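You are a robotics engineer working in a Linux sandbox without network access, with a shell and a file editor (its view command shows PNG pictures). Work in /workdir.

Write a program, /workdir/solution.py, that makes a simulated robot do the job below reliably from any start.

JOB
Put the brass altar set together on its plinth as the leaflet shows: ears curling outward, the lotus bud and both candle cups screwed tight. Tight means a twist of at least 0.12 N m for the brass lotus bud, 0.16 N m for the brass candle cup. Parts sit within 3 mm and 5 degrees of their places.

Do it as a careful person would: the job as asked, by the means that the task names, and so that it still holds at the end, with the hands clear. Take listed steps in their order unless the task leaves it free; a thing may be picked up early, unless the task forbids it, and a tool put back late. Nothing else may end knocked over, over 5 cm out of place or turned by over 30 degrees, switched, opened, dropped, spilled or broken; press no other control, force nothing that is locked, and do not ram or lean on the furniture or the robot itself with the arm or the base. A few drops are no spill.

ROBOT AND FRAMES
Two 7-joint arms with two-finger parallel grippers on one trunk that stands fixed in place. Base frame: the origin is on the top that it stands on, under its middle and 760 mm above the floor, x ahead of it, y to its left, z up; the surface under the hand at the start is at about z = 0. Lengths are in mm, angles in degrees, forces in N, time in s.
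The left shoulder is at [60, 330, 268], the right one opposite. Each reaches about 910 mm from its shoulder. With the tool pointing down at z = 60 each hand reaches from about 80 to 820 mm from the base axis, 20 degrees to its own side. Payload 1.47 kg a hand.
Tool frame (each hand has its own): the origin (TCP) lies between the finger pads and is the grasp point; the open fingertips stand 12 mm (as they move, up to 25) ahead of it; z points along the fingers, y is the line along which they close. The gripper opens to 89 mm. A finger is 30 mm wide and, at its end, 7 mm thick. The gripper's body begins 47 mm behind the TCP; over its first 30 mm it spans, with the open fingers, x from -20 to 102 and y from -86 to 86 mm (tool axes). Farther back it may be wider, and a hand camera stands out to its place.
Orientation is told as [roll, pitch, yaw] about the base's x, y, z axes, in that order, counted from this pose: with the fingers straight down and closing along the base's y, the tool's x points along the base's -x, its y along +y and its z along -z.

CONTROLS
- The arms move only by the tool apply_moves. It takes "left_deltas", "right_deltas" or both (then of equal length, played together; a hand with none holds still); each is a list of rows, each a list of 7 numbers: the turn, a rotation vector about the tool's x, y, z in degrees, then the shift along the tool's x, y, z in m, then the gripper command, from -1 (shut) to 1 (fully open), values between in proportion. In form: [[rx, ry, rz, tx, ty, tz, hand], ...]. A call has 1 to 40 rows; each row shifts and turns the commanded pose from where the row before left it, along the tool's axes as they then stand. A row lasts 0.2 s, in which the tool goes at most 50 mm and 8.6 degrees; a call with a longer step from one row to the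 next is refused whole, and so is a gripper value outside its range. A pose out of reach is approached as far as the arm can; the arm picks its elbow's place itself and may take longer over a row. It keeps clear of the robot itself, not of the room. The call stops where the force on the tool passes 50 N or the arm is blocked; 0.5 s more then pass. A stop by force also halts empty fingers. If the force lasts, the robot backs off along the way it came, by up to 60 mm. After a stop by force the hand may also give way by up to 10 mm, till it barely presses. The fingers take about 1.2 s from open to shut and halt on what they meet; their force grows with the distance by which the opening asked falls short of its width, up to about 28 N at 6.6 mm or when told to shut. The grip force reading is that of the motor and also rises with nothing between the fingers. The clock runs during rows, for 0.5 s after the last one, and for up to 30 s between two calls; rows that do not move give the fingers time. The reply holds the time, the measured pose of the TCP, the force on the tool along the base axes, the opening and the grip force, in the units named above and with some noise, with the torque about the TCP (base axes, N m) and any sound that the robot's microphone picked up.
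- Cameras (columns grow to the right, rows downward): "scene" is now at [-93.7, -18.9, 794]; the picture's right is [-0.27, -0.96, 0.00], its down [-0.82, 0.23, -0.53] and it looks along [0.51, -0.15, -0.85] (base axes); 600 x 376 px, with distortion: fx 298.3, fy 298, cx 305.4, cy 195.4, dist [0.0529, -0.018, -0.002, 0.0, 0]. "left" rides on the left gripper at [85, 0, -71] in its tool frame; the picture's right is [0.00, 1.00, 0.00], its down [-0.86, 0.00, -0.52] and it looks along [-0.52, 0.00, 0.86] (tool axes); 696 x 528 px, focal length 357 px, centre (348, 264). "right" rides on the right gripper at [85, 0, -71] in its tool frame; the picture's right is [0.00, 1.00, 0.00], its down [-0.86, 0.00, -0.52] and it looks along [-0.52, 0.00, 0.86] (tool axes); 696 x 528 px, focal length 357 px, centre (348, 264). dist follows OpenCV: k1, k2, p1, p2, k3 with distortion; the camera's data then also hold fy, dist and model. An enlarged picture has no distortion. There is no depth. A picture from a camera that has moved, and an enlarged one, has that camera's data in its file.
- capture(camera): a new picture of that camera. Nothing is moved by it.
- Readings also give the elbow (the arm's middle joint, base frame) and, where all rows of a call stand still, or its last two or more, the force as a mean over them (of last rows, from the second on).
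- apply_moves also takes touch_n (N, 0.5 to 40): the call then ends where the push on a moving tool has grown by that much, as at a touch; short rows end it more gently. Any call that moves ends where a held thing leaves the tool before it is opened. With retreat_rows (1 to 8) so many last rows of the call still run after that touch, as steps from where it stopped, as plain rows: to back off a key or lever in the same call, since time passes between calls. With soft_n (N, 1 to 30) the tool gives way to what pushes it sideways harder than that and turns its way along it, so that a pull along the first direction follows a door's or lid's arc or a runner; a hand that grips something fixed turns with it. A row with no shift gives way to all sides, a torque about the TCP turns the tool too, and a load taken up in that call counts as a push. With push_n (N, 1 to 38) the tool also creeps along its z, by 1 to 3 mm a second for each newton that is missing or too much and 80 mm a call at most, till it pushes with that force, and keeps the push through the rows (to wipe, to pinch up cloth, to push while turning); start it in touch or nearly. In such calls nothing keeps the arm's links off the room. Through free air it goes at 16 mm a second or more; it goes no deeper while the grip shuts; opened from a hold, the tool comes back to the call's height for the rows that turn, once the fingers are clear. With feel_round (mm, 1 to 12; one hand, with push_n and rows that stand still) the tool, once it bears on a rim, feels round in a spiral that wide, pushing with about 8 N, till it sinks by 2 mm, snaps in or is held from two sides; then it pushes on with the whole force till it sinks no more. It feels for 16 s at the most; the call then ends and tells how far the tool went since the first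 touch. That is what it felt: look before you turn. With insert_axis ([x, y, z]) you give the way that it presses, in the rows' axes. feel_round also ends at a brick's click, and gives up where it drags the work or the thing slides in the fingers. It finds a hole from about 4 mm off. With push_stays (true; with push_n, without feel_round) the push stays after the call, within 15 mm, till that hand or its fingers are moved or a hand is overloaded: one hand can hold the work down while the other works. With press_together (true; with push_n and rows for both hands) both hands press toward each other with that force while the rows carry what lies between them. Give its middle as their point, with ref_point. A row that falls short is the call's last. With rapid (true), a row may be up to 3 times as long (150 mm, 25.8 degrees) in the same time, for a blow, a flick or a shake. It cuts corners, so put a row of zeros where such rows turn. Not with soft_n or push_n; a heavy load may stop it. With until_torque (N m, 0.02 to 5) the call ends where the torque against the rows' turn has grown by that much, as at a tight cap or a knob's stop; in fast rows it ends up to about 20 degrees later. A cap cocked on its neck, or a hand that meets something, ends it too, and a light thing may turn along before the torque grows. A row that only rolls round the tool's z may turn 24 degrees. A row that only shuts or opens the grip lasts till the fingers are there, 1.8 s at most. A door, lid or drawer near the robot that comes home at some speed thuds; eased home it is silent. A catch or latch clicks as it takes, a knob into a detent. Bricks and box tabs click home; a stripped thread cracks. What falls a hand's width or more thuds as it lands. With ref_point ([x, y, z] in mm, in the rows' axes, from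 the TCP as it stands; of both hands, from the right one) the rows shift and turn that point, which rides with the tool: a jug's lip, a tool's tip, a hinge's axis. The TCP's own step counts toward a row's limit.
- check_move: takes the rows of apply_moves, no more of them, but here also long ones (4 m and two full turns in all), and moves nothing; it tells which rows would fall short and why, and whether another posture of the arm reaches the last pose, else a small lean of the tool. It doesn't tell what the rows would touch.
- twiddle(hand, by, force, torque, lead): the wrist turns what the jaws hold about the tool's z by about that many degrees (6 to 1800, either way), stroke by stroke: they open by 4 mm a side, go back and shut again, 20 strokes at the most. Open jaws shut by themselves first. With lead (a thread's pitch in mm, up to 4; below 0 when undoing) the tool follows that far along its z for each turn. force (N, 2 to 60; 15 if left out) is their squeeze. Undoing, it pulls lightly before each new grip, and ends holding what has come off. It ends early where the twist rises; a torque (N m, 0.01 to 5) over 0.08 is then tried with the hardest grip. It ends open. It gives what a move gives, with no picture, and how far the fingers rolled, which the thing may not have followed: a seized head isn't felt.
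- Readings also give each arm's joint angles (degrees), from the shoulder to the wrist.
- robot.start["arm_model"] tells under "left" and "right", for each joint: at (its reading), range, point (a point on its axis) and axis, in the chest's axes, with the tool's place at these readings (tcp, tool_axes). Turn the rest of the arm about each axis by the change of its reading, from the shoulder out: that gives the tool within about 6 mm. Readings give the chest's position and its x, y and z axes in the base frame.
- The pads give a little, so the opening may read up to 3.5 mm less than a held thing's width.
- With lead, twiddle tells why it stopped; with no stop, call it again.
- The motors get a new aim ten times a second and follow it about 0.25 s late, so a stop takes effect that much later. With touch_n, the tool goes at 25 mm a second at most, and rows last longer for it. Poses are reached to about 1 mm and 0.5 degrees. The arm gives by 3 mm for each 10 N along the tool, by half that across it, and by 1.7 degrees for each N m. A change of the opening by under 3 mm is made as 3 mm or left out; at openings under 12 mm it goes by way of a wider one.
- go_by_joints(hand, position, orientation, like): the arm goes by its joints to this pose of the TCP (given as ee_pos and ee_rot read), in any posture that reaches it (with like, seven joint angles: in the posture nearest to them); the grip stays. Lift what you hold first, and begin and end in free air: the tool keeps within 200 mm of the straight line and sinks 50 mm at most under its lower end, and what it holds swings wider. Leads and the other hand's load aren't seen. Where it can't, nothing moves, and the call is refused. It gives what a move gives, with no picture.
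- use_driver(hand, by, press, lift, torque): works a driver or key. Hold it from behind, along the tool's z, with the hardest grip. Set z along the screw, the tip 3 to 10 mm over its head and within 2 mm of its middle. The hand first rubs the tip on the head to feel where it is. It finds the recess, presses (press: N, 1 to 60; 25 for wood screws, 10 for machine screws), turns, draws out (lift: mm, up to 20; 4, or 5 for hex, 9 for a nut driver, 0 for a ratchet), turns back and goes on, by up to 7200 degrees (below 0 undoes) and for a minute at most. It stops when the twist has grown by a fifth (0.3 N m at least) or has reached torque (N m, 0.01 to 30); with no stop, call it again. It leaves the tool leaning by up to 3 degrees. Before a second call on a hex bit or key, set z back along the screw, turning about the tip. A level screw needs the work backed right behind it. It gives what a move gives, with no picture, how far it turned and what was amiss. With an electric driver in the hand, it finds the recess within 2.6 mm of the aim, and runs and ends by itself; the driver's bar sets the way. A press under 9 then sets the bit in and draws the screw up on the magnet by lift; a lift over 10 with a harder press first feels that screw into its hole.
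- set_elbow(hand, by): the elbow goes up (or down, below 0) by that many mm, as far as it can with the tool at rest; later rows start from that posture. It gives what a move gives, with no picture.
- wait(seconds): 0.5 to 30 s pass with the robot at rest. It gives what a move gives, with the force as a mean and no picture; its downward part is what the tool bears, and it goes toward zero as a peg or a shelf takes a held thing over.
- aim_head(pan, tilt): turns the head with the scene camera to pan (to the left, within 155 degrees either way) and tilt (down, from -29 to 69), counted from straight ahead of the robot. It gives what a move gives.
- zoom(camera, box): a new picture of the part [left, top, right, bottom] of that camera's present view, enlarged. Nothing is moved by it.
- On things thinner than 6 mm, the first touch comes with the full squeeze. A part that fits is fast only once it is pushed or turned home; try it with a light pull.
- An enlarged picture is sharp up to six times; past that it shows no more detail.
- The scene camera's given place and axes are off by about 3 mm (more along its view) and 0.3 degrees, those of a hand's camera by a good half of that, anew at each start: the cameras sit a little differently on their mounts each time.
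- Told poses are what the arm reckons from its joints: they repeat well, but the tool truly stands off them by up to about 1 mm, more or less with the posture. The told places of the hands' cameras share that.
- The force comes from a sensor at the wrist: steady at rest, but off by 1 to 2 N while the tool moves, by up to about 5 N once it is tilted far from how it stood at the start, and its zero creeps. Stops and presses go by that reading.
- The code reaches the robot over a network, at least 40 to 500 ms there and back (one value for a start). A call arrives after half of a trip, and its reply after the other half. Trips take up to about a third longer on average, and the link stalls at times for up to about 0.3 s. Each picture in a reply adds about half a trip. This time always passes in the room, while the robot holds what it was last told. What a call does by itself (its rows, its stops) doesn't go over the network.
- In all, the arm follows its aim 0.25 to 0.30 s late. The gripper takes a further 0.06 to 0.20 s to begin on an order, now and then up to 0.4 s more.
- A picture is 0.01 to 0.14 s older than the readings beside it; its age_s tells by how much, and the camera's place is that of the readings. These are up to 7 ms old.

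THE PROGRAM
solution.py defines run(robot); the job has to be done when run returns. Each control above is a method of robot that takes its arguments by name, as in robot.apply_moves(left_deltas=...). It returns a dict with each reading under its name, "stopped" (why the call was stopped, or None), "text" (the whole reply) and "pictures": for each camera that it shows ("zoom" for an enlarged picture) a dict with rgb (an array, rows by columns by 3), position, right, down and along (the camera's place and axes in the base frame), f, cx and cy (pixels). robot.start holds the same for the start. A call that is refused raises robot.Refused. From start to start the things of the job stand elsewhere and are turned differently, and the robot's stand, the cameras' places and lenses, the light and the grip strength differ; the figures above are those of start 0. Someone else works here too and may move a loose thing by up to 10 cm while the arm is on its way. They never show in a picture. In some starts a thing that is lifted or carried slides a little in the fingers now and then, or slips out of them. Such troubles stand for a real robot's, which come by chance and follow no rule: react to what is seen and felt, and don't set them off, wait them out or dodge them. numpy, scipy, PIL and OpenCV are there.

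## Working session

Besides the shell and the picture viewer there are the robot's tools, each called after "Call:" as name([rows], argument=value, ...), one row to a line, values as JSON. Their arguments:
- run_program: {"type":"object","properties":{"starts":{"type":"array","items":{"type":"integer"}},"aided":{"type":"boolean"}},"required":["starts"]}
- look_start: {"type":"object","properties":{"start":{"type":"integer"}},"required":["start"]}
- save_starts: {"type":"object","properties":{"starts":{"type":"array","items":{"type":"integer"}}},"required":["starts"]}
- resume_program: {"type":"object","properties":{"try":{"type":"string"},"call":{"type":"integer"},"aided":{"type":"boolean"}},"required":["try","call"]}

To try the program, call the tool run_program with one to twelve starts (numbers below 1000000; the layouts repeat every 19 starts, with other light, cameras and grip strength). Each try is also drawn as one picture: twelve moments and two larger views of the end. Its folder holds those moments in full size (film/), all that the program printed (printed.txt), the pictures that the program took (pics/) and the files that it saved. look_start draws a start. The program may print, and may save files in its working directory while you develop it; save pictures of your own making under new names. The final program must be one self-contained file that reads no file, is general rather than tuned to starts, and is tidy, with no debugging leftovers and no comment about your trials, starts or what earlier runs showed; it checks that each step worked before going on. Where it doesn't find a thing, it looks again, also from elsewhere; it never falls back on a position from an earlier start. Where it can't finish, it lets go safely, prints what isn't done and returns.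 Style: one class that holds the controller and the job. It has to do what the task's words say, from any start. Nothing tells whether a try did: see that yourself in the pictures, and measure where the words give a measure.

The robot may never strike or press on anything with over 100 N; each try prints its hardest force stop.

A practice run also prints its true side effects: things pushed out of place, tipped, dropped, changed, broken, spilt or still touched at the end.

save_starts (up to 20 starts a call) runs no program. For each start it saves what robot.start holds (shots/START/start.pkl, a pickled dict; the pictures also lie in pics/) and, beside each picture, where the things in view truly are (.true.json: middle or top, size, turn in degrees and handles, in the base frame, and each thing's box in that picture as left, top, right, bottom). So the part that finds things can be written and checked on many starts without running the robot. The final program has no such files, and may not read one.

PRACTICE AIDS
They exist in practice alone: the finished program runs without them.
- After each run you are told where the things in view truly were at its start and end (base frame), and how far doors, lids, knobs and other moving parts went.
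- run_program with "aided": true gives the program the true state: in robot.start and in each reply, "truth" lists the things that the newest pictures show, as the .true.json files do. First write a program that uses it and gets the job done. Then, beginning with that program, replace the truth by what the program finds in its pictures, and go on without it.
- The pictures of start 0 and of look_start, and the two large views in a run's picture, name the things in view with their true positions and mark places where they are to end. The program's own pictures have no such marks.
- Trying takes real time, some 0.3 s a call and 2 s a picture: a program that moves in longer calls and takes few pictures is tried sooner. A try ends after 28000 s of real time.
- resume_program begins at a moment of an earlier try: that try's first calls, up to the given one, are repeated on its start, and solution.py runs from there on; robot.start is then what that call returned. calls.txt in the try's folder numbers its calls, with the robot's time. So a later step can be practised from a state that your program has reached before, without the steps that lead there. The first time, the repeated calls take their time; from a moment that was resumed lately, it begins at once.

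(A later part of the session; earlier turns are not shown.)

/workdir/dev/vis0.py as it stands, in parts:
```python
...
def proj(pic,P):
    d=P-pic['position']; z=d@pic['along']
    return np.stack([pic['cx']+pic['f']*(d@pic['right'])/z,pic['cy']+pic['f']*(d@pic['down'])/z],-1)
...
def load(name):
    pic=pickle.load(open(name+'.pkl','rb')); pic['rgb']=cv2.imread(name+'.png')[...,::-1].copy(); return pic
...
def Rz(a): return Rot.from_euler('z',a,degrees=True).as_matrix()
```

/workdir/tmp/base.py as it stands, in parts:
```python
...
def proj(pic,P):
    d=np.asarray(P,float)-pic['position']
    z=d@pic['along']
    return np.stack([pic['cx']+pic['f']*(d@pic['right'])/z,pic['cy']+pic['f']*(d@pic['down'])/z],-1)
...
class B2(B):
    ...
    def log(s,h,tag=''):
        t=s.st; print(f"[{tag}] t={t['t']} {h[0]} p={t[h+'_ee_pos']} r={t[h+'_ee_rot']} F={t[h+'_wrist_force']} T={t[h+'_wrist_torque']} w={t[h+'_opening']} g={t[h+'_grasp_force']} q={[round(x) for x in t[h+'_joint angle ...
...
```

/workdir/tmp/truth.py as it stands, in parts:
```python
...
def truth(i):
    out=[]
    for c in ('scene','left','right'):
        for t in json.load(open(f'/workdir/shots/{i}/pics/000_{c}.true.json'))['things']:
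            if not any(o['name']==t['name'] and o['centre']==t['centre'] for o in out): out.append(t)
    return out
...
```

View /workdir/tmp/a.png

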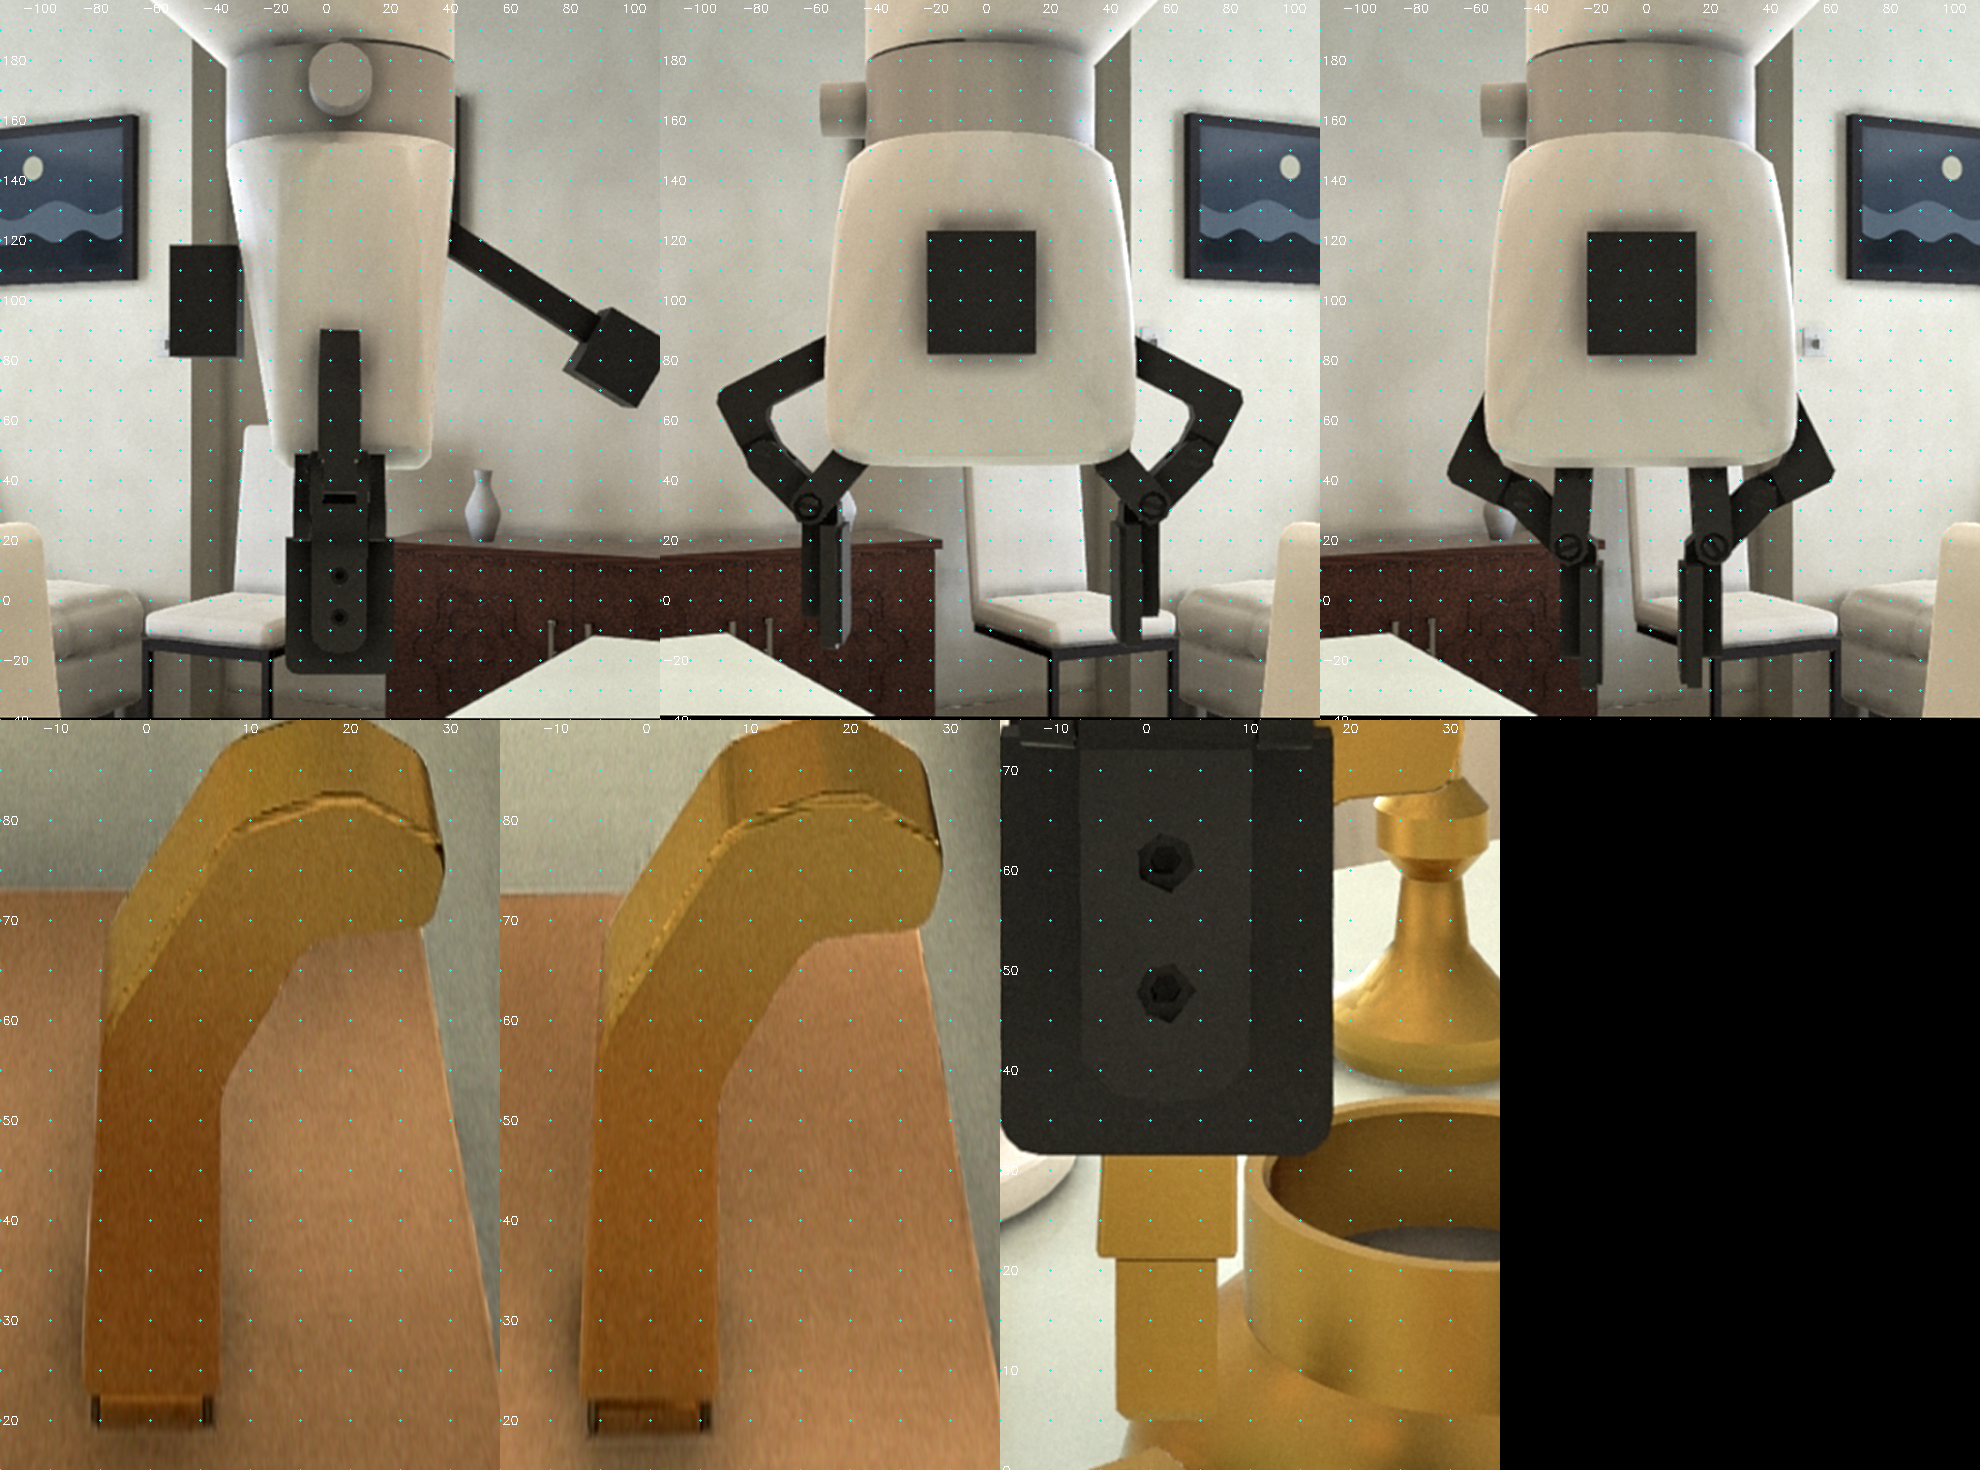

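```bash
cd /workdir/dev && cat > col.py <<'E'
from vis0 import *
import glob
np.set_printoptions(precision=2,suppress=True,linewidth=220)
for d in sorted(glob.glob('/workdir/runs/01[23]_*')):
    T=pickle.load(open(d+'/truth.pkl','rb')); G=lambda n:[t for t in T if n in t['name']][0]
    pts={}
    P=G('plinth'); R=Rz(P['yaw']); c=np.array(P['centre'])*[1,1,0]
    pts['plinth']=np.array([c+R@[x,y,32] for x in range(-150,151,20) for y in(-38,38)])
    B=G('block'); pts['wood']=np.array([np.array(B['centre'])+Rz(B['yaw'])@[x,y,11] for x in range(-50,51,10) for y in(-16,16)])
    L=G('lid'); pts['brass']=np.array([np.array(L['centre'])+[x,y,0] for x in range(-15,16,6) for y in range(-15,16,6)])
    for h in ('left','right'):
        acc={k:[] for k in pts}; modes=[]
        for f in sorted(glob.glob(d+'/sv?.png')):
            p=load(f[:-4])
            if p['hand']!=h: continue
            l=np.log(cv2.GaussianBlur(p['rgb'].astype(np.float32),(0,0),1)+6); F=np.dstack([l[...,0]-l[...,1],l[...,1]-l[...,2],l.mean(2)])
            g=np.array([[x,y,0] for x in range(150,600,15) for y in range(-450,-50,15)],float)
            def at(P):
                u=proj(p,P).round().astype(int); m=(u[:,0]>0)&(u[:,0]<695)&(u[:,1]>0)&(u[:,1]<315); return F[u[m,1],u[m,0]]
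            if len(at(g))>200: modes.append(np.median(at(g),0))
            for k in pts: acc[k].append(at(pts[k]))
        m=np.median(modes,0); 
        print(d[-2:],h[0],m,'sd',np.std(modes,0)[:2].round(3)*10,*[f"{k} {np.percentile(np.vstack(v)-m,[20,80],axis=0).T.ravel()}" for k,v in acc.items() if len(np.vstack(v))])
E
python col.py | awk 'NR%3!=0'
```

```text
19 l [0.02 0.12 4.84] sd [0.06 0.02] plinth [ 0.38  0.52  0.01  0.07 -1.12 -0.94] wood [ 0.28  0.33  0.28  0.34 -0.47 -0.31]
19 r [0.01 0.12 5.12] sd [0.12 0.07] plinth [ 0.39  0.5   0.02  0.07 -1.27 -1.09] wood [ 0.28  0.32  0.29  0.34 -0.65 -0.55] brass [ 0.24  0.28  0.62  0.7  -0.93 -0.7 ]
21 r [-0.04  0.1   4.83] sd [0.1  0.07] plinth [ 0.39  0.49  0.    0.05 -1.13 -0.94] wood [ 0.27  0.31  0.28  0.34 -0.46 -0.25]
22 l [0.1  0.14 4.43] sd [0.34 0.  ] plinth [ 0.28  0.43 -0.01  0.03 -0.75 -0.56] wood [ 0.2   0.24  0.25  0.32 -0.04  0.13] brass [ 0.17  0.2   0.63  0.71 -0.43 -0.22]
23 l [0.05 0.13 4.9 ] sd [0.05 0.01] plinth [ 0.39  0.51 -0.    0.07 -1.14 -0.98] brass [ 0.24  0.28  0.62  0.7  -0.78 -0.59]
23 r [0.03 0.13 4.93] sd [0.09 0.03] plinth [ 0.42  0.51  0.02  0.07 -1.3  -1.13] wood [ 0.28  0.32  0.27  0.33 -0.62 -0.4 ]
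24 r [-0.03  0.11  5.  ] sd [0.11 0.03] plinth [ 0.38  0.5   0.02  0.08 -1.35 -1.15] wood [ 0.27  0.3   0.27  0.35 -0.63 -0.35] brass [ 0.23  0.28  0.64  0.71 -1.05 -0.88]
25 l [-0.02  0.11  5.07] sd [0.01 0.  ]
26 l [-0.02  0.1   4.88] sd [0.05 0.03] plinth [ 0.38  0.49  0.    0.04 -1.13 -0.96] wood [ 0.25  0.27  0.24  0.27 -0.32 -0.18] brass [ 0.24  0.27  0.62  0.71 -0.73 -0.53]
26 r [-0.02  0.1   4.96] sd [0.08 0.06] plinth [ 0.39  0.5   0.01  0.05 -1.28 -1.11] wood [ 0.27  0.31  0.29  0.37 -0.7  -0.45]
27 r [0.06 0.16 4.83] sd [0.13 0.06] plinth [ 0.39  0.49  0.02  0.05 -1.11 -0.98] wood [ 0.27  0.3   0.28  0.45 -0.48 -0.36]
28 l [-0.05  0.09  4.85] sd [0.09 0.02] plinth [ 0.37  0.5  -0.01  0.05 -1.05 -0.91] wood [ 0.27  0.3   0.26  0.33 -0.38 -0.23] brass [ 0.22  0.26  0.61  0.67 -0.68 -0.53]
29 l [0.03 0.14 4.97] sd [0.03 0.  ] plinth [ 0.37  0.48 -0.    0.04 -1.1  -0.94] wood [ 0.27  0.29  0.26  0.3  -0.39 -0.26]
29 r [0.02 0.12 4.9 ] sd [0.04 0.01] plinth [ 0.35  0.46 -0.02  0.03 -1.18 -1.07] wood [ 0.26  0.32  0.29  0.33 -0.42 -0.33]
30 r [-0.03  0.11  4.82] sd [1.13 0.03] plinth [ 0.38  0.48 -0.01  0.04 -1.07 -0.89] wood [ 0.26  0.3   0.28  0.32 -0.4  -0.28]
32 l [0.01 0.11 4.93] sd [0.03 0.01] plinth [ 0.38  0.48  0.    0.05 -1.15 -1.01] wood [ 0.27  0.31  0.25  0.31 -0.38 -0.28]
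34 l [-0.01  0.13  5.11] sd [0.01 0.01] plinth [ 0.39  0.52  0.02  0.06 -1.28 -1.11]
34 r [-0.01  0.1   4.96] sd [0.01 0.02] plinth [ 0.39  0.47  0.02  0.06 -1.35 -1.24] wood [ 0.28  0.32  0.29  0.35 -0.58 -0.42]Traceback (most recent call last):
  File "/workdir/dev/col.py", line 9, in <module>
    B=G('block'); pts['wood']=np.array([np.array(B['centre'])+Rz(B['yaw'])@[x,y,11] for x in range(-50,51,10) for y in(-16,16)])
  File "/workdir/dev/col.py", line 5, in <lambda>
    T=pickle.load(open(d+'/truth.pkl','rb')); G=lambda n:[t for t in T if n in t['name']][0]
                                                         ~~~~~~~~~~~~~~~~~~~~~~~~~~~~~~~~^^^
IndexError: list index out of range
```

```bash
cd /workdir/dev && cat > col2.py <<'E'
from vis0 import *
import glob
rows=[]
for f in ('013_start30/sv6','013_start37/sv3','012_start22/sv0','013_start44/sv0'):
    p=load('/workdir/runs/'+f); l=np.log(cv2.GaussianBlur(p['rgb'].astype(np.float32),(0,0),1)+6); r,y=l[...,0]-l[...,1],l[...,1]-l[...,2]
    c=lambda a,lo,hi: cv2.applyColorMap(np.clip((a-lo)/(hi-lo)*255,0,255).astype(np.uint8),cv2.COLORMAP_JET)
    rows.append(np.vstack([p['rgb'][...,::-1],c(r,-.1,.2),c(y,0,1)]))
cv2.imwrite('/workdir/tmp/a.png',cv2.resize(np.hstack(rows),None,fx=.68,fy=.68,interpolation=cv2.INTER_AREA))
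E
python col2.py
```

```text
(no output)
```

View /workdir/tmp/a.png

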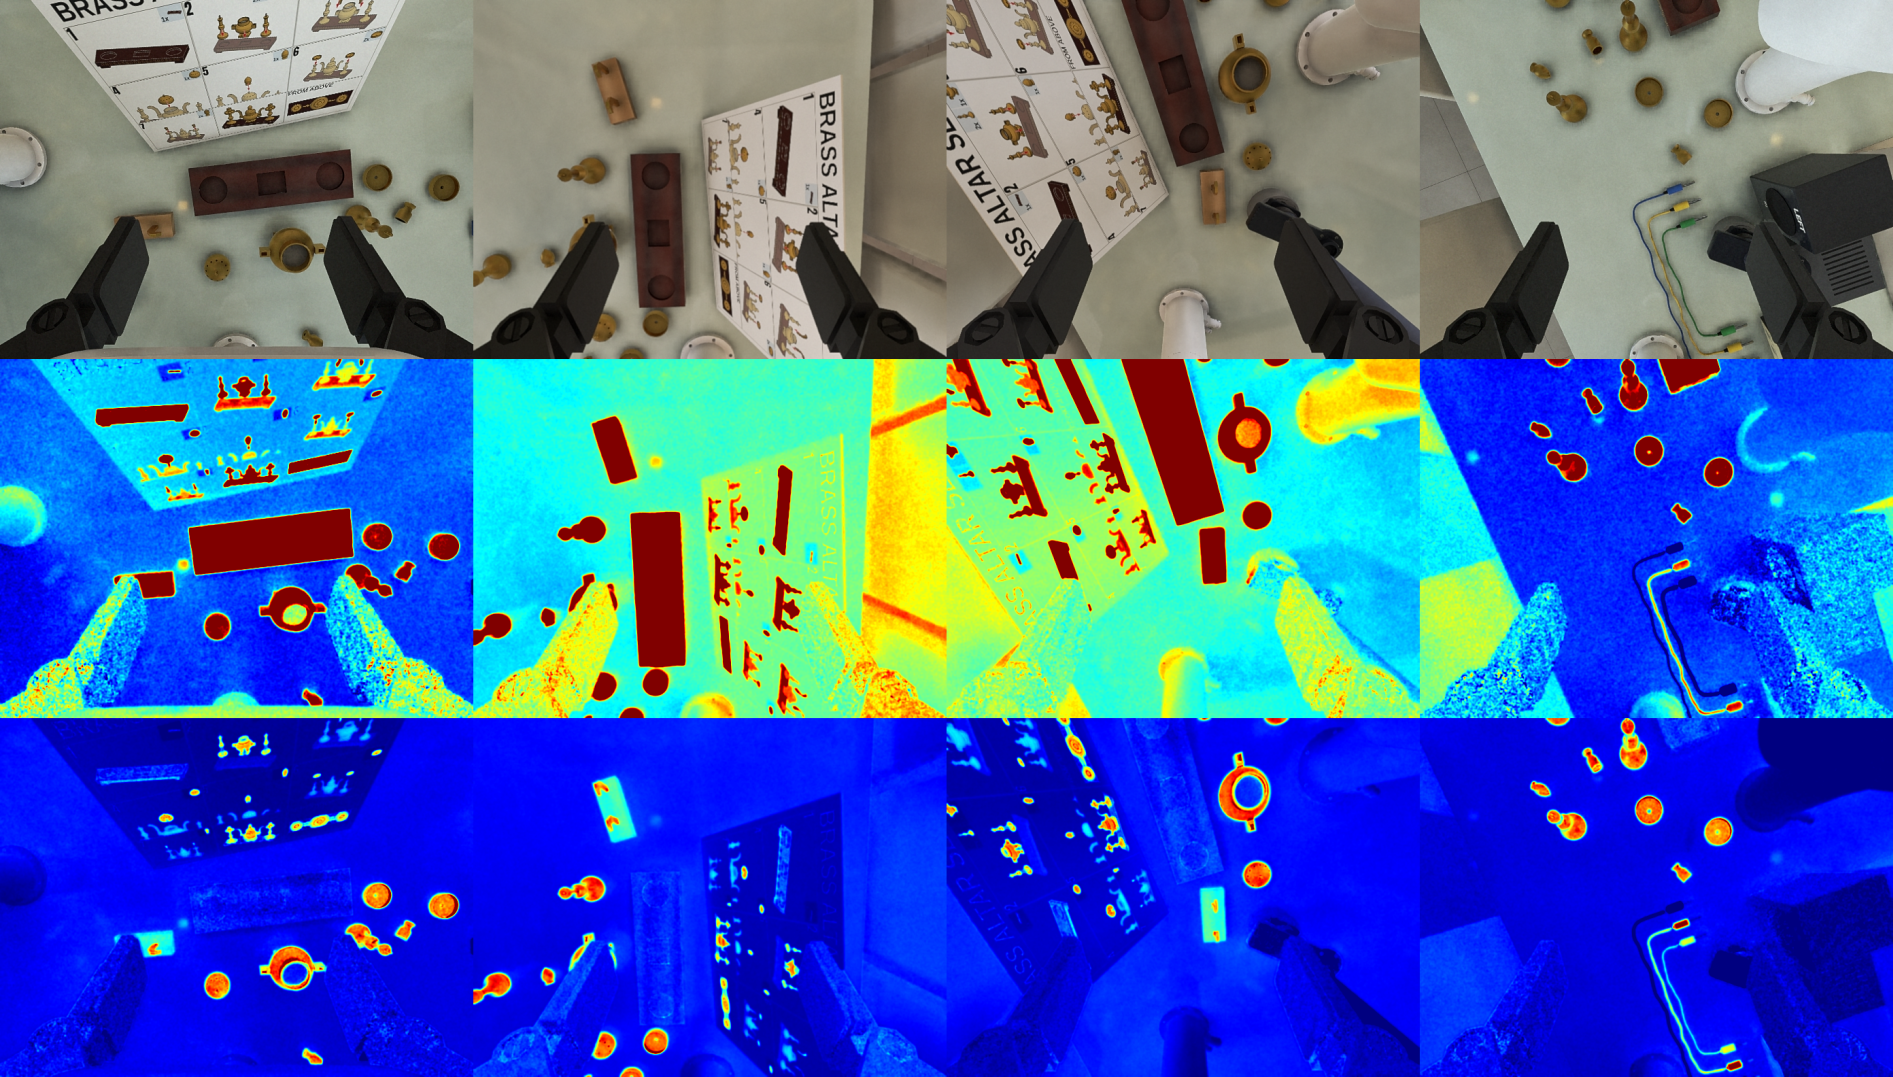

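```bash
mkdir -p /workdir/src && cd /workdir/src && cat > p1_geometry.py <<'E'
"""Puts the brass altar set together on its plinth, in the order of the leaflet.

Every thing is modelled as a union of convex pieces. The hand cameras find the things by
their silhouettes and measure them by their edges. Lengths are in mm, angles in degrees,
forces in N; poses are 4 x 4 matrices in the base frame.
"""
from functools import lru_cache
from itertools import product
from types import SimpleNamespace as Record

import cv2
import numpy as np
from numpy.linalg import inv, norm
from scipy import ndimage
from scipy.spatial import ConvexHull
from scipy.spatial.transform import Rotation


# ---------------------------------------------------------------- poses

def shift(x, y, z):
    pose = np.eye(4)
    pose[:3, 3] = x, y, z
    return pose


def turn(x, y, z):
    """The pose that turns by a rotation vector."""
    pose = np.eye(4)
    pose[:3, :3] = cv2.Rodrigues(np.radians([x, y, z]))[0]
    return pose


def twist(six):
    return shift(*six[:3]) @ turn(*six[3:])


def turn_of(pose):
    return Rotation.from_matrix(pose[..., :3, :3]).as_rotvec(degrees=True)


def moved(pose, points):
    return np.asarray(points, float) @ pose[:3, :3].T + pose[:3, 3]


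def raised(pose, by):
    return shift(0, 0, by) @ pose


def unit(vectors):
    return vectors / np.maximum(norm(vectors, axis=-1, keepdims=True), 1e-9)


def heading(vector):
    return np.degrees(np.arctan2(vector[..., 1], vector[..., 0]))


def tilt_of(pose):
    return np.degrees(np.arccos(np.clip(pose[2, 2], -1, 1)))


def tool_pose(at, yaw, lean=0):
    """Fingers down, the camera looking toward yaw; a lean points the fingers that way too."""
    return shift(*at) @ turn(0, 0, yaw) @ turn(0, 180 - lean, 0)


# ---------------------------------------------------------------- shapes

def ring(radius, z, x=0):
    angle = np.linspace(0, 2 * np.pi, 40, endpoint=False)
    return np.c_[x + radius * np.cos(angle), radius * np.sin(angle), np.full(len(angle), z)]


def oblong(half_x, half_y, z, x=0):
    return np.array([(x + a * half_x, b * half_y, z) for a, b in ((1, 1), (-1, 1), (-1, -1), (1, -1))], float)


def lathe(*profile):
    return [np.vstack([ring(*a), ring(*b)]) for a, b in zip(profile, profile[1:]) if b[1] > a[1]]


def box(x, y, z):
    return [np.array(list(product(x, y, z)), float)]


def plate(half, *outline):
    return [np.array([(x, y, z) for x, z in outline for y in (-half, half)], float)]


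def solid(material, pieces, rims=()):
    """A union of convex pieces; rims are the edges of dark hollows in its upper faces."""
    planes = [np.unique(ConvexHull(piece).equations.round(5), axis=0) for piece in pieces]
    points = np.vstack(pieces)
    middle = (points.min(0) + points.max(0)) / 2
    return Record(material=material, pieces=pieces, rims=rims, points=points, middle=middle,
                  radius=norm(points - middle, axis=1).max(), planes=np.vstack(planes),
                  first_planes=np.cumsum([0] + [len(p) for p in planes[:-1]]))


SHAPES = {
    'plinth': solid('rosewood', box((-165, 165), (-50, 50), (8, 32)) + box((-160, 160), (-45, 45), (0, 8)),
                    [ring(28.6, 32, -120), ring(28.6, 32, 120), oblong(28.6, 22.6, 32)]),
    'block': solid('wood', box((-60, 60), (-25, 25), (0, 22))),
    'candlestick': solid('brass', lathe(
        (28, 0), (28, 10.7), (17.8, 19), (10, 28), (8, 46.6), (15, 54.6), (15, 64.4), (8, 73), (8, 96.9),
        (12, 101.7), (12, 105.8), (2.9, 105.8), (2.9, 122.8))),
    'censer': solid('brass', lathe(
        (19, 10), (17, 17), (31, 30), (42.3, 40.3), (46, 50.6), (43.55, 62.9), (29.2, 76.1), (29.25, 92.7))
        + box((-28.1, 28.1), (-22.1, 22.1), (0, 10)) + box((-64.9, 64.9), (-6.75, 6.75), (45.3, 64.9)),
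        [oblong(5.6, 3.6, 64.9, -56.6), oblong(5.6, 3.6, 64.9, 56.6)]),
    'ear': solid('brass', plate(3, (-4, 0), (4, 0), (5, 1), (5, 16), (-5, 16), (-5, 1))
                 + plate(3, (-6.9, 16), (6.9, 16), (6.9, 46.5), (-4.6, 53))
                 + plate(3, (-4.6, 53), (6.9, 46.5), (16, 61.8), (8.5, 72.7))
                 + plate(3, (8.5, 72.7), (16, 61.8), (27.5, 63), (29.3, 68.5), (28.5, 72), (21, 76.2), (17, 76.2))),
    'lid': solid('brass', lathe(
        (25.4, 0), (25.4, 7), (29.15, 7), (29.15, 15.3), (27.4, 21.3), (19.7, 28.5), (10, 32.8), (2.9, 34),
        (2.8, 44.5))),
    'bud': solid('brass', lathe((10, 0), (9.9, 3), (8.5, 6), (12.45, 12.9), (12.45, 23.1), (7.9, 32.2), (1, 39.1))),
    'pan': solid('brass', lathe((14, 0), (29.15, 5.1), (29.15, 15.1))),
    'cup': solid('brass', lathe((11, 0), (11, 4), (8, 8.2), (9, 15.1), (13, 20), (13, 40.1))),
}

# The turns in which a thing can lie at rest on a level top.
RESTS = {
    'plinth': [(0, 0, 0)],
    'block': [(0, 0, 0)],
    'candlestick': [(0, 0, 0), (99.5, 0, 0)],
    'censer': [(0, 0, 0), (65, 0, 0), (110, 0, 0), (180, 0, 0)],
    'ear': [(90, 0, 0), (-90, 0, 0)],
    'lid': [(0, 0, 0), (137, 0, 0)],
    'bud': [(0, 0, 0), (90, 0, 0)],
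    'pan': [(0, 0, 0), (180, 0, 0)],
    'cup': [(0, 0, 0), (83, 0, 0), (180, 0, 0)],
}
ROUND = ('candlestick', 'lid', 'bud', 'pan', 'cup')


def thing_of(kind, pose):
    return Record(kind=kind, shape=SHAPES[kind], pose=pose)


def middle_of(thing):
    return moved(thing.pose, thing.shape.middle)


def resting(kind, rest, yaw, at):
    """The pose of a thing that rests on the level at[2] with its middle over at."""
    shape = SHAPES[kind]
    pose = turn(0, 0, yaw) @ turn(*rest) @ shift(*-shape.middle)
    return shift(at[0], at[1], at[2] - moved(pose, shape.points)[:, 2].min()) @ pose


def fingertip(opening):
    """How far the fingertips stand ahead of the TCP; they swing on links."""
    return np.sqrt(55 ** 2 - (opening / 2 - 9) ** 2) - 29.5


@lru_cache(maxsize=None)
def hand_shape(opening):
    """The gripper with its camera, in the tool frame."""
    half, tip = opening / 2, fingertip(opening)
    elbow_y, elbow_z = np.interp(opening, (0, 25, 89), (54, 65, 87)), np.interp(opening, (0, 25, 89), (-39, -43, -66))
    link = [(x, y, z) for x in (-8, 8) for y, z in (
        (half + 16, tip - 42), (half + 12, tip - 53), (elbow_y, elbow_z + 2), (elbow_y - 8, elbow_z - 14))]
    strut = [(x, y, z) for x in (-15, 15) for y, z in ((half + 5, tip - 42), (half + 18, tip - 42), (13, -76), (27, -76))]
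    finger = (box((-16, 16), (half, half + 6.5), (tip - 42, tip - 1))
              + box((-9, 9), (half + 6, half + 14), (tip - 46, tip - 7)) + [np.array(link), np.array(strut)])
    body = (box((-26, 26), (-52, 52), (-100, -47)) + box((-38, 38), (-50, 50), (-185, -100))
            + box((-56, -26), (-18, 18), (-120, -81)) + box((38, 80), (-6, 6), (-125, -88))
            + box((74, 109), (-14, 14), (-98, -64)))
    fingers = finger + [piece * (1, -1, 1) for piece in finger]
    return Record(fingers=solid('hand', fingers), skin=np.vstack([skin_of(piece) for piece in fingers + body]))


def skin_of(piece, spacing=7):
    """Points along the lines between the corners of a convex piece."""
    lines = [np.linspace(a, b, int(norm(a - b) / spacing) + 2) for i, a in enumerate(piece) for b in piece[:i]]
    points = np.vstack([piece] + lines)
    first = np.unique((points / spacing).round(), axis=0, return_index=True)[1]
    return np.vstack([piece, points[first]])


def first_hit(thing, eye, points):
    """Where the rays from eye through points first meet a thing: 1 at the point, inf for a miss."""
    local = inv(thing.pose)
    eye, shape = moved(local, eye), thing.shape
    rays = moved(local, points) - eye
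    hits = np.full(len(rays), np.inf)
    near = norm(np.cross(unit(rays), shape.middle - eye), axis=1) < shape.radius
    if near.any():
        slope = rays[near] @ shape.planes[:, :3].T + 1e-12
        at = -(shape.planes[:, :3] @ eye + shape.planes[:, 3]) / slope
        enter = np.maximum.reduceat(np.where(slope < 0, at, 0), shape.first_planes, axis=1)
        leave = np.minimum.reduceat(np.where(slope > 0, at, np.inf), shape.first_planes, axis=1)
        hits[near] = np.where(enter < leave, enter, np.inf).min(1)
    return hits
E
cat > p2_vision.py <<'E'


# ---------------------------------------------------------------- pictures

def camera_pose(picture):
    pose = shift(*picture['position'])
    pose[:3, :3] = Rotation.from_matrix(np.transpose([picture[k] for k in ('right', 'down', 'along')])).as_matrix()
    return pose


def view_of(picture, correction):
    told = camera_pose(picture)
    return Record(told=told, pose=told @ correction, f=picture['f'],
                  centre=np.array([picture['cx'], picture['cy']]) - 0.5,
                  rgb=cv2.GaussianBlur(np.asarray(picture['rgb'], np.float32), (0, 0), 0.8))


def project(view, points):
    local = moved(inv(view.pose), points)
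    return view.centre + view.f * local[..., :2] / np.maximum(local[..., 2:], 1)


def inside(view, pixels, margin=0):
    return ((pixels >= margin) & (pixels <= np.array(view.rgb.shape[1::-1]) - 1 - margin)).all(-1)


def sample(image, pixels):
    return cv2.remap(np.asarray(image, np.float32), pixels.astype(np.float32), None, cv2.INTER_LINEAR)


def fill(image, pixels, value=1):
    hull = cv2.convexHull(np.round(np.clip(pixels, -2000, 2000) * 8).astype(np.int32))
    cv2.fillConvexPoly(image, hull, value, shift=3)


def silhouette(view, things, grow=0):
    mask = np.zeros(view.rgb.shape[:2], np.uint8)
    for thing in things:
        for piece in thing.shape.pieces:
            fill(mask, project(view, moved(thing.pose, piece)))
    return cv2.dilate(mask, np.ones((2 * grow + 1, 2 * grow + 1), np.uint8)) > 0


def tones(rgb):
    """Redness, yellowness and brightness, as logarithms."""
    red, green, blue = np.moveaxis(np.log(rgb + 6), -1, 0)
    return red - green, green - blue, (red + green + blue) / 3


def table_tone(views):
    """The commonest pale colour in these views: the table under this light and camera."""
    red, yellow, bright = tones(np.vstack([view.rgb[::4, ::4].reshape(-1, 3) for view in views]))
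    pale = bright > np.median(bright) - 0.4
    green, warm = (yellow - red)[pale], (yellow + red)[pale]
    level = np.percentile(green, 75)
    for _ in range(5):
        near = abs(green - level) < 0.03
        level = np.median(green[near])
    return (np.median(warm[near]) - level) / 2, (np.median(warm[near]) + level) / 2


def materials(view, table):
    """Masks of what each pixel is made of."""
    red, yellow, bright = tones(view.rgb)
    red, yellow = red - table[0], yellow - table[1]
    bare = (abs(cv2.blur(yellow - red, (3, 3))) < 0.045) & (abs(yellow + red) < 0.25)
    bare &= bright > np.percentile(bright, 75) - 0.8
    brass = (yellow > 0.36) & (red > 0.08) & (yellow - red > 0.17)
    wood = (red > 0.17) & (yellow > 0.17) & (abs(yellow - red) < 0.15)
    return {'table': ndimage.binary_opening(bare, np.ones((5, 5))),
            'brass': ndimage.binary_fill_holes(brass) & ~ndimage.binary_opening(bare, np.ones((9, 9))),
            'wood': ndimage.binary_opening(wood, np.ones((3, 3))),
            'rosewood': (red - yellow > 0.14) & (red > 0.17) & (yellow < 0.2)}


# ---------------------------------------------------------------- measuring by edges

def along_loop(view, loop, spacing):
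    """Points along a closed line, with the picture's normals that point out of it."""
    pixels = project(view, loop)
    sides = np.roll(pixels, -1, 0) - pixels
    ends = np.r_[0, np.cumsum(norm(sides, axis=1))]
    at = np.arange(spacing / 2, ends[-1], spacing)
    side = np.searchsorted(ends, at) - 1
    share = ((at - ends[side]) / np.diff(ends)[side])[:, None]
    normals = sides[:, ::-1] * (1, -1)
    return (loop[side] * (1 - share) + np.roll(loop, -1, 0)[side] * share,
            unit(normals[side]) * np.sign((normals * pixels).sum()))


def outline(view, thing, others):
    """The visible edges of a thing: points, normals in the picture, and which are rims."""
    eye, shape = view.pose[:3, 3], thing.shape
    spacing = max(3, view.f / norm(middle_of(thing) - eye) * min(shape.radius / 30, 2))
    loops = [moved(thing.pose, piece) for piece in shape.pieces]
    loops = [p[cv2.convexHull(project(view, p).astype(np.float32), returnPoints=False)[:, 0]] for p in loops]
    rims = [moved(thing.pose, rim) for rim in shape.rims] if tilt_of(thing.pose) < 30 else []
    lines = [along_loop(view, loop, spacing) for loop in loops + rims]
    points, normals = (np.vstack(part) for part in zip(*lines))
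    rim = np.concatenate([np.full(len(line[0]), i >= len(loops)) for i, line in enumerate(lines)])
    keep = inside(view, project(view, points), 6)
    out = normals @ view.pose[:3, :2].T
    for step in (0.2, 1.0):
        keep[keep] = rim[keep] | np.isinf(first_hit(thing, eye, (points + step * out)[keep]))
    keep[keep & rim] = first_hit(thing, eye, points[keep & rim]) > 0.99
    for other in others:
        beyond = first_hit(other, eye, (points + 1.2 * out)[keep])
        before = first_hit(other, eye, (points - 0.8 * out)[keep])
        alike = other.shape.material == shape.material
        keep[keep] = (before > 0.995) & np.where(alike & ~rim[keep], np.isinf(beyond), beyond > 0.995)
    return points[keep], normals[keep], rim[keep]


def edges(view, thing, others, reach):
    """Searches a view for the thing's edges within reach of where they should be.

    Gives the model's points, the normals of the planes through the camera and the edges
    found, each point's distance from its plane, and whether an edge was found at all.
    """
    points, normals, rim = outline(view, thing, others)
    if not len(points):
        return points, points, np.zeros(0), np.zeros(0, bool)
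    eye = view.pose[:3, 3]
    span = max(reach * view.f / norm(points.mean(0) - eye), 2.5)
    step = max(span / 14, 0.7)
    offsets = np.arange(-int(span / step) - 5, int(span / step) + 6) * step
    pixels = project(view, points)
    lines = pixels[:, None] + offsets[:, None] * normals[:, None]
    across = normals[:, None, ::-1] * (1, -1) * max(step, 1.2)
    limit = np.array(view.rgb.shape[1::-1]) - 1
    colours = sum(sample(view.rgb, np.clip(lines + k * across, 0, limit)) for k in (-1, 0, 1)) / 3
    slope = norm(colours[:, 5:-3] - colours[:, 3:-5], axis=-1)
    red, yellow, bright = tones(colours)
    tone = {'brass': yellow, 'rosewood': red - yellow, 'wood': red}[thing.shape.material]
    tone = np.where(rim[:, None], -bright, tone)
    score = slope * np.clip((tone[:, :-8] - tone[:, 8:] - 0.03) * 4, 0, 1)
    row, best = np.arange(len(points)), score[:, 1:-1].argmax(1) + 1
    low, peak, high = (slope[row, best + k] for k in (-1, 0, 1))
    between = np.clip((low - high) / np.minimum(2 * (low - 2 * peak + high), -1e-3), -1, 1)
    found = (pixels + (offsets[best + 4] + between * step)[:, None] * normals - view.centre) / view.f
    planes = unit(np.c_[normals, -(normals * found).sum(1)]) @ view.pose[:3, :3].T
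    return points, planes, ((points - eye) * planes).sum(1), score[row, best] > 1.5


def leverage(points, planes, frame):
    """How the distances from the planes change with a small twist in a frame."""
    planes = planes @ frame[:3, :3]
    return np.c_[planes, np.radians(np.cross(moved(inv(frame), points), planes))]


def robust_step(slopes, gaps, weights, sofar, spread, scale):
    """The change of parameters that closes the gaps, with outliers played down."""
    step = np.zeros(len(spread))
    for width in scale * np.array([4, 3, 2, 1.5, 1, 1, 1]):
        weighted = slopes.T * weights / (1 + ((gaps + slopes @ step) / width) ** 2) ** 2
        step = np.linalg.solve(weighted @ slopes + np.diag(spread ** -2.0), -weighted @ gaps - sofar / spread ** 2)
    return step


def fit(thing, views, others, spread, frame=None, reaches=(6, 4, 2, 1, 1)):
    """Fits a thing's pose to its edges; spread is how far each of its six freedoms may be off.

    Gives the pose, the share of the visible outline that lies on an edge, and how many
    points of the outline are visible.
    """
    frame = shift(*middle_of(thing)) if frame is None else frame
    trial, total = thing_of(thing.kind, thing.pose), np.zeros(6)
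    for reach in reaches:
        seen = [edges(view, trial, others + view.blinds, reach) for view in views]
        points, planes, gaps, found = (np.concatenate(part) for part in zip(*seen))
        if found.sum() < 8:
            return Record(pose=thing.pose, match=0.0, count=len(found))
        slopes = leverage(points, planes, frame @ twist(total))
        step = robust_step(slopes, gaps, found * 3000 / max(found.sum(), 100), total, np.array(spread), reach / 4)
        total += step
        trial.pose = frame @ twist(total) @ inv(frame) @ thing.pose
    tolerance = 0.3 + 0.5 * norm(middle_of(trial) - views[0].pose[:3, 3]) / views[0].f
    return Record(pose=trial.pose, match=np.mean(found & (abs(gaps + slopes @ step) < tolerance)), count=len(found))


def fit_camera(views, things):
    """Finds how a camera sits off its told place, from views of the same standing things."""
    spread = np.r_[3, 3, 3, 0.3, 0.3, 0.3, np.tile([9, 9, 0.15, 0.02, 0.02, 5], len(things)),
                   np.tile([0.25, 0.25, 0.25, 0.02, 0.02, 0.02], len(views))]
    total = np.zeros((len(spread) // 6, 6))
    starts = [(shift(*middle_of(thing)), thing.pose) for thing in things]
    for reach in (8, 5, 3, 2, 1, 1):
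        rows = []
        for (i, thing), (j, view) in product(enumerate(things, 1), enumerate(views, 1 + len(things))):
            others = [other for other in things if other is not thing] + view.blinds
            points, planes, gaps, found = edges(view, thing, others, reach)
            slopes = np.zeros((len(points), len(total), 6))
            slopes[:, i] = leverage(points, planes, starts[i - 1][0])
            slopes[:, 0] = slopes[:, j] = -leverage(points, planes, view.pose)
            rows.append((slopes.reshape(-1, total.size), gaps, found * 8.0))
        total += robust_step(*map(np.concatenate, zip(*rows)), total.ravel(), spread, reach / 3).reshape(-1, 6)
        for thing, (frame, pose), six in zip(things, starts, total[1:]):
            thing.pose = frame @ twist(six) @ inv(frame) @ pose
        for view, six in zip(views, total[1 + len(things):]):
            view.pose = view.told @ twist(total[0]) @ twist(six)
    return twist(total[0])


# ---------------------------------------------------------------- finding things

CELL = 2.0
CORNER = np.array([-400.0, -1200.0])
CELLS = (1000, 800)


def cell_of(points):
    return (np.asarray(points)[..., :2] - CORNER) / CELL


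def level_grid(z, every=1):
    """The points of the map at a height, as rows along y by columns along x."""
    y, x = np.mgrid[:CELLS[0]:every, :CELLS[1]:every] * CELL
    return np.dstack([x + CORNER[0], y + CORNER[1], np.full(x.shape, z)])


def shadow(view, kind, pose):
    """The cells of the table that a thing hides from a camera, and the corner of that patch."""
    eye, shape = view.pose[:3, 3], SHAPES[kind]
    points = moved(pose, shape.points)
    cells = cell_of(eye + (points - eye) * eye[2] / np.maximum(eye[2] - points[:, 2:], eye[2] / 4))
    corner = np.floor(cells.min(0)).astype(int)
    size = np.ceil(cells.max(0)).astype(int) - corner + 1
    patch = np.zeros(size[::-1] * 3, np.float32)
    for part in np.split(cells - corner, np.cumsum([len(piece) for piece in shape.pieces[:-1]])):
        fill(patch, part * 3 + 1)
    return cv2.resize(patch, size, interpolation=cv2.INTER_AREA), corner


def cut(image, corner, size):
    return cv2.getRectSubPix(image, tuple(map(int, size)), tuple(map(float, corner + (np.array(size) - 1) / 2)))


def slide(views, maps, kind, pose, reach):
    """Slides a thing over the table to where its silhouettes cover the most evidence."""
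    cells = int(reach / CELL)
    gains = 0
    for view, evidence in zip(views, maps):
        patch, corner = shadow(view, kind, pose)
        window = cut(evidence, corner - cells, np.array(patch.shape[::-1]) + 2 * cells)
        gains = gains + cv2.matchTemplate(window, patch, cv2.TM_CCORR)
    row, column = np.unravel_index(gains.argmax(), gains.shape)
    return gains.max(), shift((column - cells) * CELL, (row - cells) * CELL, 0) @ pose


def yaws_of(kind, rest):
    if kind in ROUND and rest[0] % 180 == 0:
        return [0]
    whole = 180 if rest[0] % 180 == 0 else 360
    return np.linspace(0, whole, int(np.radians(whole) * SHAPES[kind].radius / 8), endpoint=False)


def best_guess(views, maps, kinds, at, reach):
    """The kind and resting pose that explain the most of the evidence near a place."""
    best = Record(gain=0)
    options = []
    for kind in kinds:
        for rest in RESTS[kind]:
            shadows = [shadow(view, kind, resting(kind, rest, 0, at)) for view in views]
            margin = int((reach + SHAPES[kind].radius) / CELL)
            there = sum((cut(evidence, corner - margin, np.array(patch.shape[::-1]) + 2 * margin) > 0).sum()
                        for evidence, (patch, corner) in zip(maps, shadows))
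            area = sum(patch.sum() for patch, _ in shadows)
            if there > 0.3 * area:
                options.append((area, kind, rest))
    for area, kind, rest in sorted(options, reverse=True):
        if 1.15 * area > best.gain:
            poses = (resting(kind, rest, yaw, at) for yaw in yaws_of(kind, rest))
            pose = max((slide(views, maps, kind, pose, reach) for pose in poses), key=lambda found: found[0])[1]
            pivot = shift(*moved(pose, SHAPES[kind].middle))
            poses = (pivot @ turn(0, 0, k * 150 / SHAPES[kind].radius) @ inv(pivot) @ pose for k in (0, -1, 1, -2, 2))
            gain, pose = max((slide(views, maps, kind, pose, 10) for pose in poses), key=lambda found: found[0])
            if gain > best.gain:
                best = Record(gain=gain, thing=thing_of(kind, pose))
    if best.gain:
        shadows = [shadow(view, best.thing.kind, best.thing.pose) for view in views]
        seen = sum((patch * (cut(evidence, corner, patch.shape[::-1]) != 0)).sum()
                   for evidence, (patch, corner) in zip(maps, shadows))
        if best.gain < 0.6 * seen or seen < 0.4 * sum(patch.sum() for patch, _ in shadows):
            best.gain = 0
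    return best


def detect(views, known, wanted, ground):
    """Finds things of the wanted kinds, all of one material, among what is not yet explained."""
    wanted, found = list(wanted), []
    material = SHAPES[wanted[0]].material
    pixels = [project(view, level_grid(0)).astype(np.float32) for view in views]
    coarse = [[project(view, level_grid(z, 2)) for view in views] for z in (8, 38)]
    while wanted:
        pictures = []
        for view in views:
            masks = view.materials
            picture = np.select([masks[material], masks['table'], masks['brass'], masks['rosewood']], [1, -2, 0, -1], -0.4)
            picture[view.blind | silhouette(view, [t for t in known + found if t.shape.material == material], 3)] = 0
            pictures.append(picture)
        maps = [sample(picture, at) for picture, at in zip(pictures, pixels)]
        spots = False
        for level in coarse:
            votes = np.array([sample(picture, at) for picture, at in zip(pictures, level)])
            ayes = (votes > 0.5).sum(0)
            spots = spots | (ayes >= min(2, len(views))) & (ayes > 0.45 * (votes != 0).sum(0)) & (votes.min(0) > -1.5)
        guesses = []
        for rows, columns in ndimage.find_objects(ndimage.label(spots)[0]):
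            low, high = (np.array([(columns.start, rows.start), (columns.stop, rows.stop)]) - 0.5) * 2 * CELL + CORNER
            if (high - low).max() > 0.6 * min(SHAPES[kind].radius for kind in wanted):
                at = (low + high) / 2
                shares = [np.mean(cut(evidence, cell_of(low).round() - 8, (high - low) / CELL + 16) != 0) for evidence in maps]
                use = [i for i in np.argsort(shares)[-5:] if shares[i] > 0.5 * max(shares)]
                guesses.append(best_guess([views[i] for i in use], [maps[i] for i in use], sorted(set(wanted)),
                                          (*at, ground(at)), (high - low).max() / 2 + 12))
        fresh = []
        for guess in sorted(guesses, key=lambda g: -g.gain):
            if guess.gain and guess.thing.kind in wanted and all(
                    norm(middle_of(guess.thing) - middle_of(other)) > other.shape.radius + 25 for other in fresh):
                wanted.remove(guess.thing.kind)
                fresh.append(guess.thing)
        if not fresh:
            break
        found += fresh
    return found


def support(views, thing, others):
    """The share of a thing's visible silhouette that has its colour; None where little is visible."""
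    agree = visible = whole = 0
    for view in views:
        mask = silhouette(view, [thing])
        whole = max(whole, shadow(view, thing.kind, thing.pose)[0].sum() * (CELL * view.f / view.pose[2, 3]) ** 2 / 2)
        if mask.any():
            mask &= ~view.blind & ~silhouette(view, [other for other in others if other.shape.material == 'brass'])
            own = view.materials[thing.shape.material]
            bare = view.materials['table'] | view.materials['rosewood'] | view.materials['wood']
            agree += (mask & own).sum()
            visible += (mask & (own | bare)).sum()
    return agree / visible if visible > 0.3 * whole else None


def carve(views, things):
    """A map of how high unknown things may stand: space seen against the bare table is free."""
    marks = []
    for view in views:
        free = view.materials['table'] | silhouette(view, things, 9)
        marks.append(np.where(view.blind, 0, np.where(ndimage.binary_closing(free, np.ones((5, 5))) | free, -9, 1)))
    heights = unknown = 0
    for z in range(0, 300, 10):
        votes = np.array([sample(mark, project(view, level_grid(z, 4))) for view, mark in zip(views, marks)])
        solid_here = votes.min(0) > -4
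        if z == 0:
            unknown = solid_here & (votes.max(0) > 0.5)
        heights = np.where(unknown & solid_here & ((heights == z) | ((votes > 0.5).sum(0) > 2)), z + 10, heights)
    return np.roll(np.kron(heights, np.ones((4, 4))), (-2, -2), (0, 1)).astype(np.float32)
E
cat > ../dev/t1.py <<'E'
import sys,glob,pickle,time
exec(open('/workdir/src/p1_geometry.py').read()+open('/workdir/src/p2_vision.py').read())
np.set_printoptions(precision=2,suppress=True,linewidth=200)
def load(f,corr=np.eye(4),w=89):
    p=pickle.load(open(f[:-4]+'.pkl','rb')); p['rgb']=cv2.imread(f)[...,::-1]; v=view_of(p,corr); v.hand=h=p['hand']; v.truth=p['truth']
    T=shift(*p['st'][h+'_ee_pos']); T[:3,:3]=Rotation.from_euler('xyz',p['st'][h+'_ee_rot'],degrees=True).as_matrix(); v.tool=T@turn(0,180,0)
    v.blinds=[Record(shape=hand_shape(round(p['st'][h+'_opening'])).fingers,pose=v.tool)]
    v.blind=silhouette(v,v.blinds,14); v.blind[-25:]=True
    return v
def survey(d):
    V=[load(f) for f in sorted(glob.glob(d+'/sv?.png'))]
    for h in('left','right'):
        t=table_tone([v for v in V if v.hand==h])
        for v in V:
            if v.hand==h: v.materials=materials(v,t)
    return V
if __name__=='__main__':
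  ims=[]
  for d in sys.argv[1:]:
    t0=time.time(); V=survey(d); T=pickle.load(open(d+'/truth.pkl','rb')); K=[]
    for w in (['plinth'],['block']): K+=detect(V,K,w,lambda a:0)
    B=K[-1]; best=max(([thing_of('ear',B.pose@turn(0,0,a)@shift(x,0,6)) for x in(25.7,-39.3)] for a in(0,180)),key=lambda E:sum(support(V,e,[]) or 0 for e in E)); K+=best
    K+=detect(V,K,['censer','lid','bud']+['candlestick','pan','cup']*2,lambda a:0)
    out=[]
    for k in K:
        m=middle_of(k); t=min(T,key=lambda t:norm(t['centre']-m)); e=norm(t['centre']-m); s=support(V,k,[o for o in K if o is not k])
        out.append(f"{k.kind[:5]} {e:.0f}/{s or 0:.2f}"+('' if k.kind in t['name'] and e<6 else '!!'+t['name']+str(tilt_of(k.pose).round())))
    H=carve(V,K)
    print(d[-2:],len(K),f'{time.time()-t0:.0f}s',*out)
    im=cv2.applyColorMap(np.clip(H*.85,0,255).astype(np.uint8),cv2.COLORMAP_JET)
    for k in K:
        for p in k.shape.pieces: fill(im,cell_of(moved(k.pose,p)),(255,255,255) if k.shape.material=='brass' else (0,0,0))
    ims.append(im[150:850,130:700][::-1])
  while len(ims)%4: ims.append(ims[0]*0)
  cv2.imwrite('/workdir/tmp/a.png',cv2.resize(np.vstack([np.hstack(ims[i:i+4]) for i in range(0,len(ims),4)]),None,fx=.75,fy=.75,interpolation=cv2.INTER_AREA))
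E
cd ../dev && python t1.py ../runs/013_*
```

```text
29 10 22s plint 1/0.97 block 1/0.93 ear 1/0.48 ear 1/0.47 cense 2/0.94 pan 3/0.93 pan 3/0.91 candl 4/0.88 bud 2/0.93!!brass candle cup90.0 lid 4/0.96
30 9 23s plint 1/0.97 block 1/0.92 ear 1/0.57 ear 1/0.55 cense 2/0.93 pan 16/0.97!!censer lid180.0 pan 2/0.94 candl 2/0.90 bud 3/0.81
32 10 20s plint 1/0.98 block 1/0.95 ear 2/0.56 ear 2/0.60 cense 2/0.95 candl 1/0.94 pan 1/0.97 pan 16/0.98!!censer lid0.0 bud 4/0.96!!brass candle cup90.0 lid 14/0.90!!brass drip pan0.0
34 11 22s plint 3/0.97 block 1/0.92 ear 1/0.54 ear 1/0.55 cense 1/0.95 candl 3/0.94 pan 1/0.96 pan 16/0.98!!censer lid0.0 bud 1/0.96!!brass candle cup90.0 candl 2/0.90 lid 14/0.92!!brass drip pan0.0
37 9 20s plint 5/0.92 block 44/0.93!!brass ear0.0 ear 2/0.59 ear 3/0.56 cense 2/0.94 pan 3/0.92 pan 2/0.92 bud 7/0.92!!brass candle cup90.0 lid 3/0.93
39 10 23s plint 2/0.98 block 3/0.95 ear 2/0.53 ear 3/0.59 cense 4/0.96 candl 3/0.92 pan 3/0.96 pan 5/0.95 bud 4/0.92!!brass candle cup90.0 lid 4/0.96
43 11 19s plint 2/0.98 block 1/0.94 ear 2/0.58 ear 1/0.64 cense 3/0.95 pan 1/0.95 candl 2/0.91 candl 2/0.92 pan 16/0.97!!censer lid0.0 bud 1/0.93!!brass candle cup90.0 lid 15/0.95!!brass drip pan0.0
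44 11 17s plint 2/0.95 block 3/0.95 ear 4/0.63 ear 2/0.58 cense 4/0.95 pan 3/0.95 pan 2/0.95 candl 4/0.91 candl 2/0.92 bud 2/0.97!!brass candle cup90.0 lid 2/0.96
```

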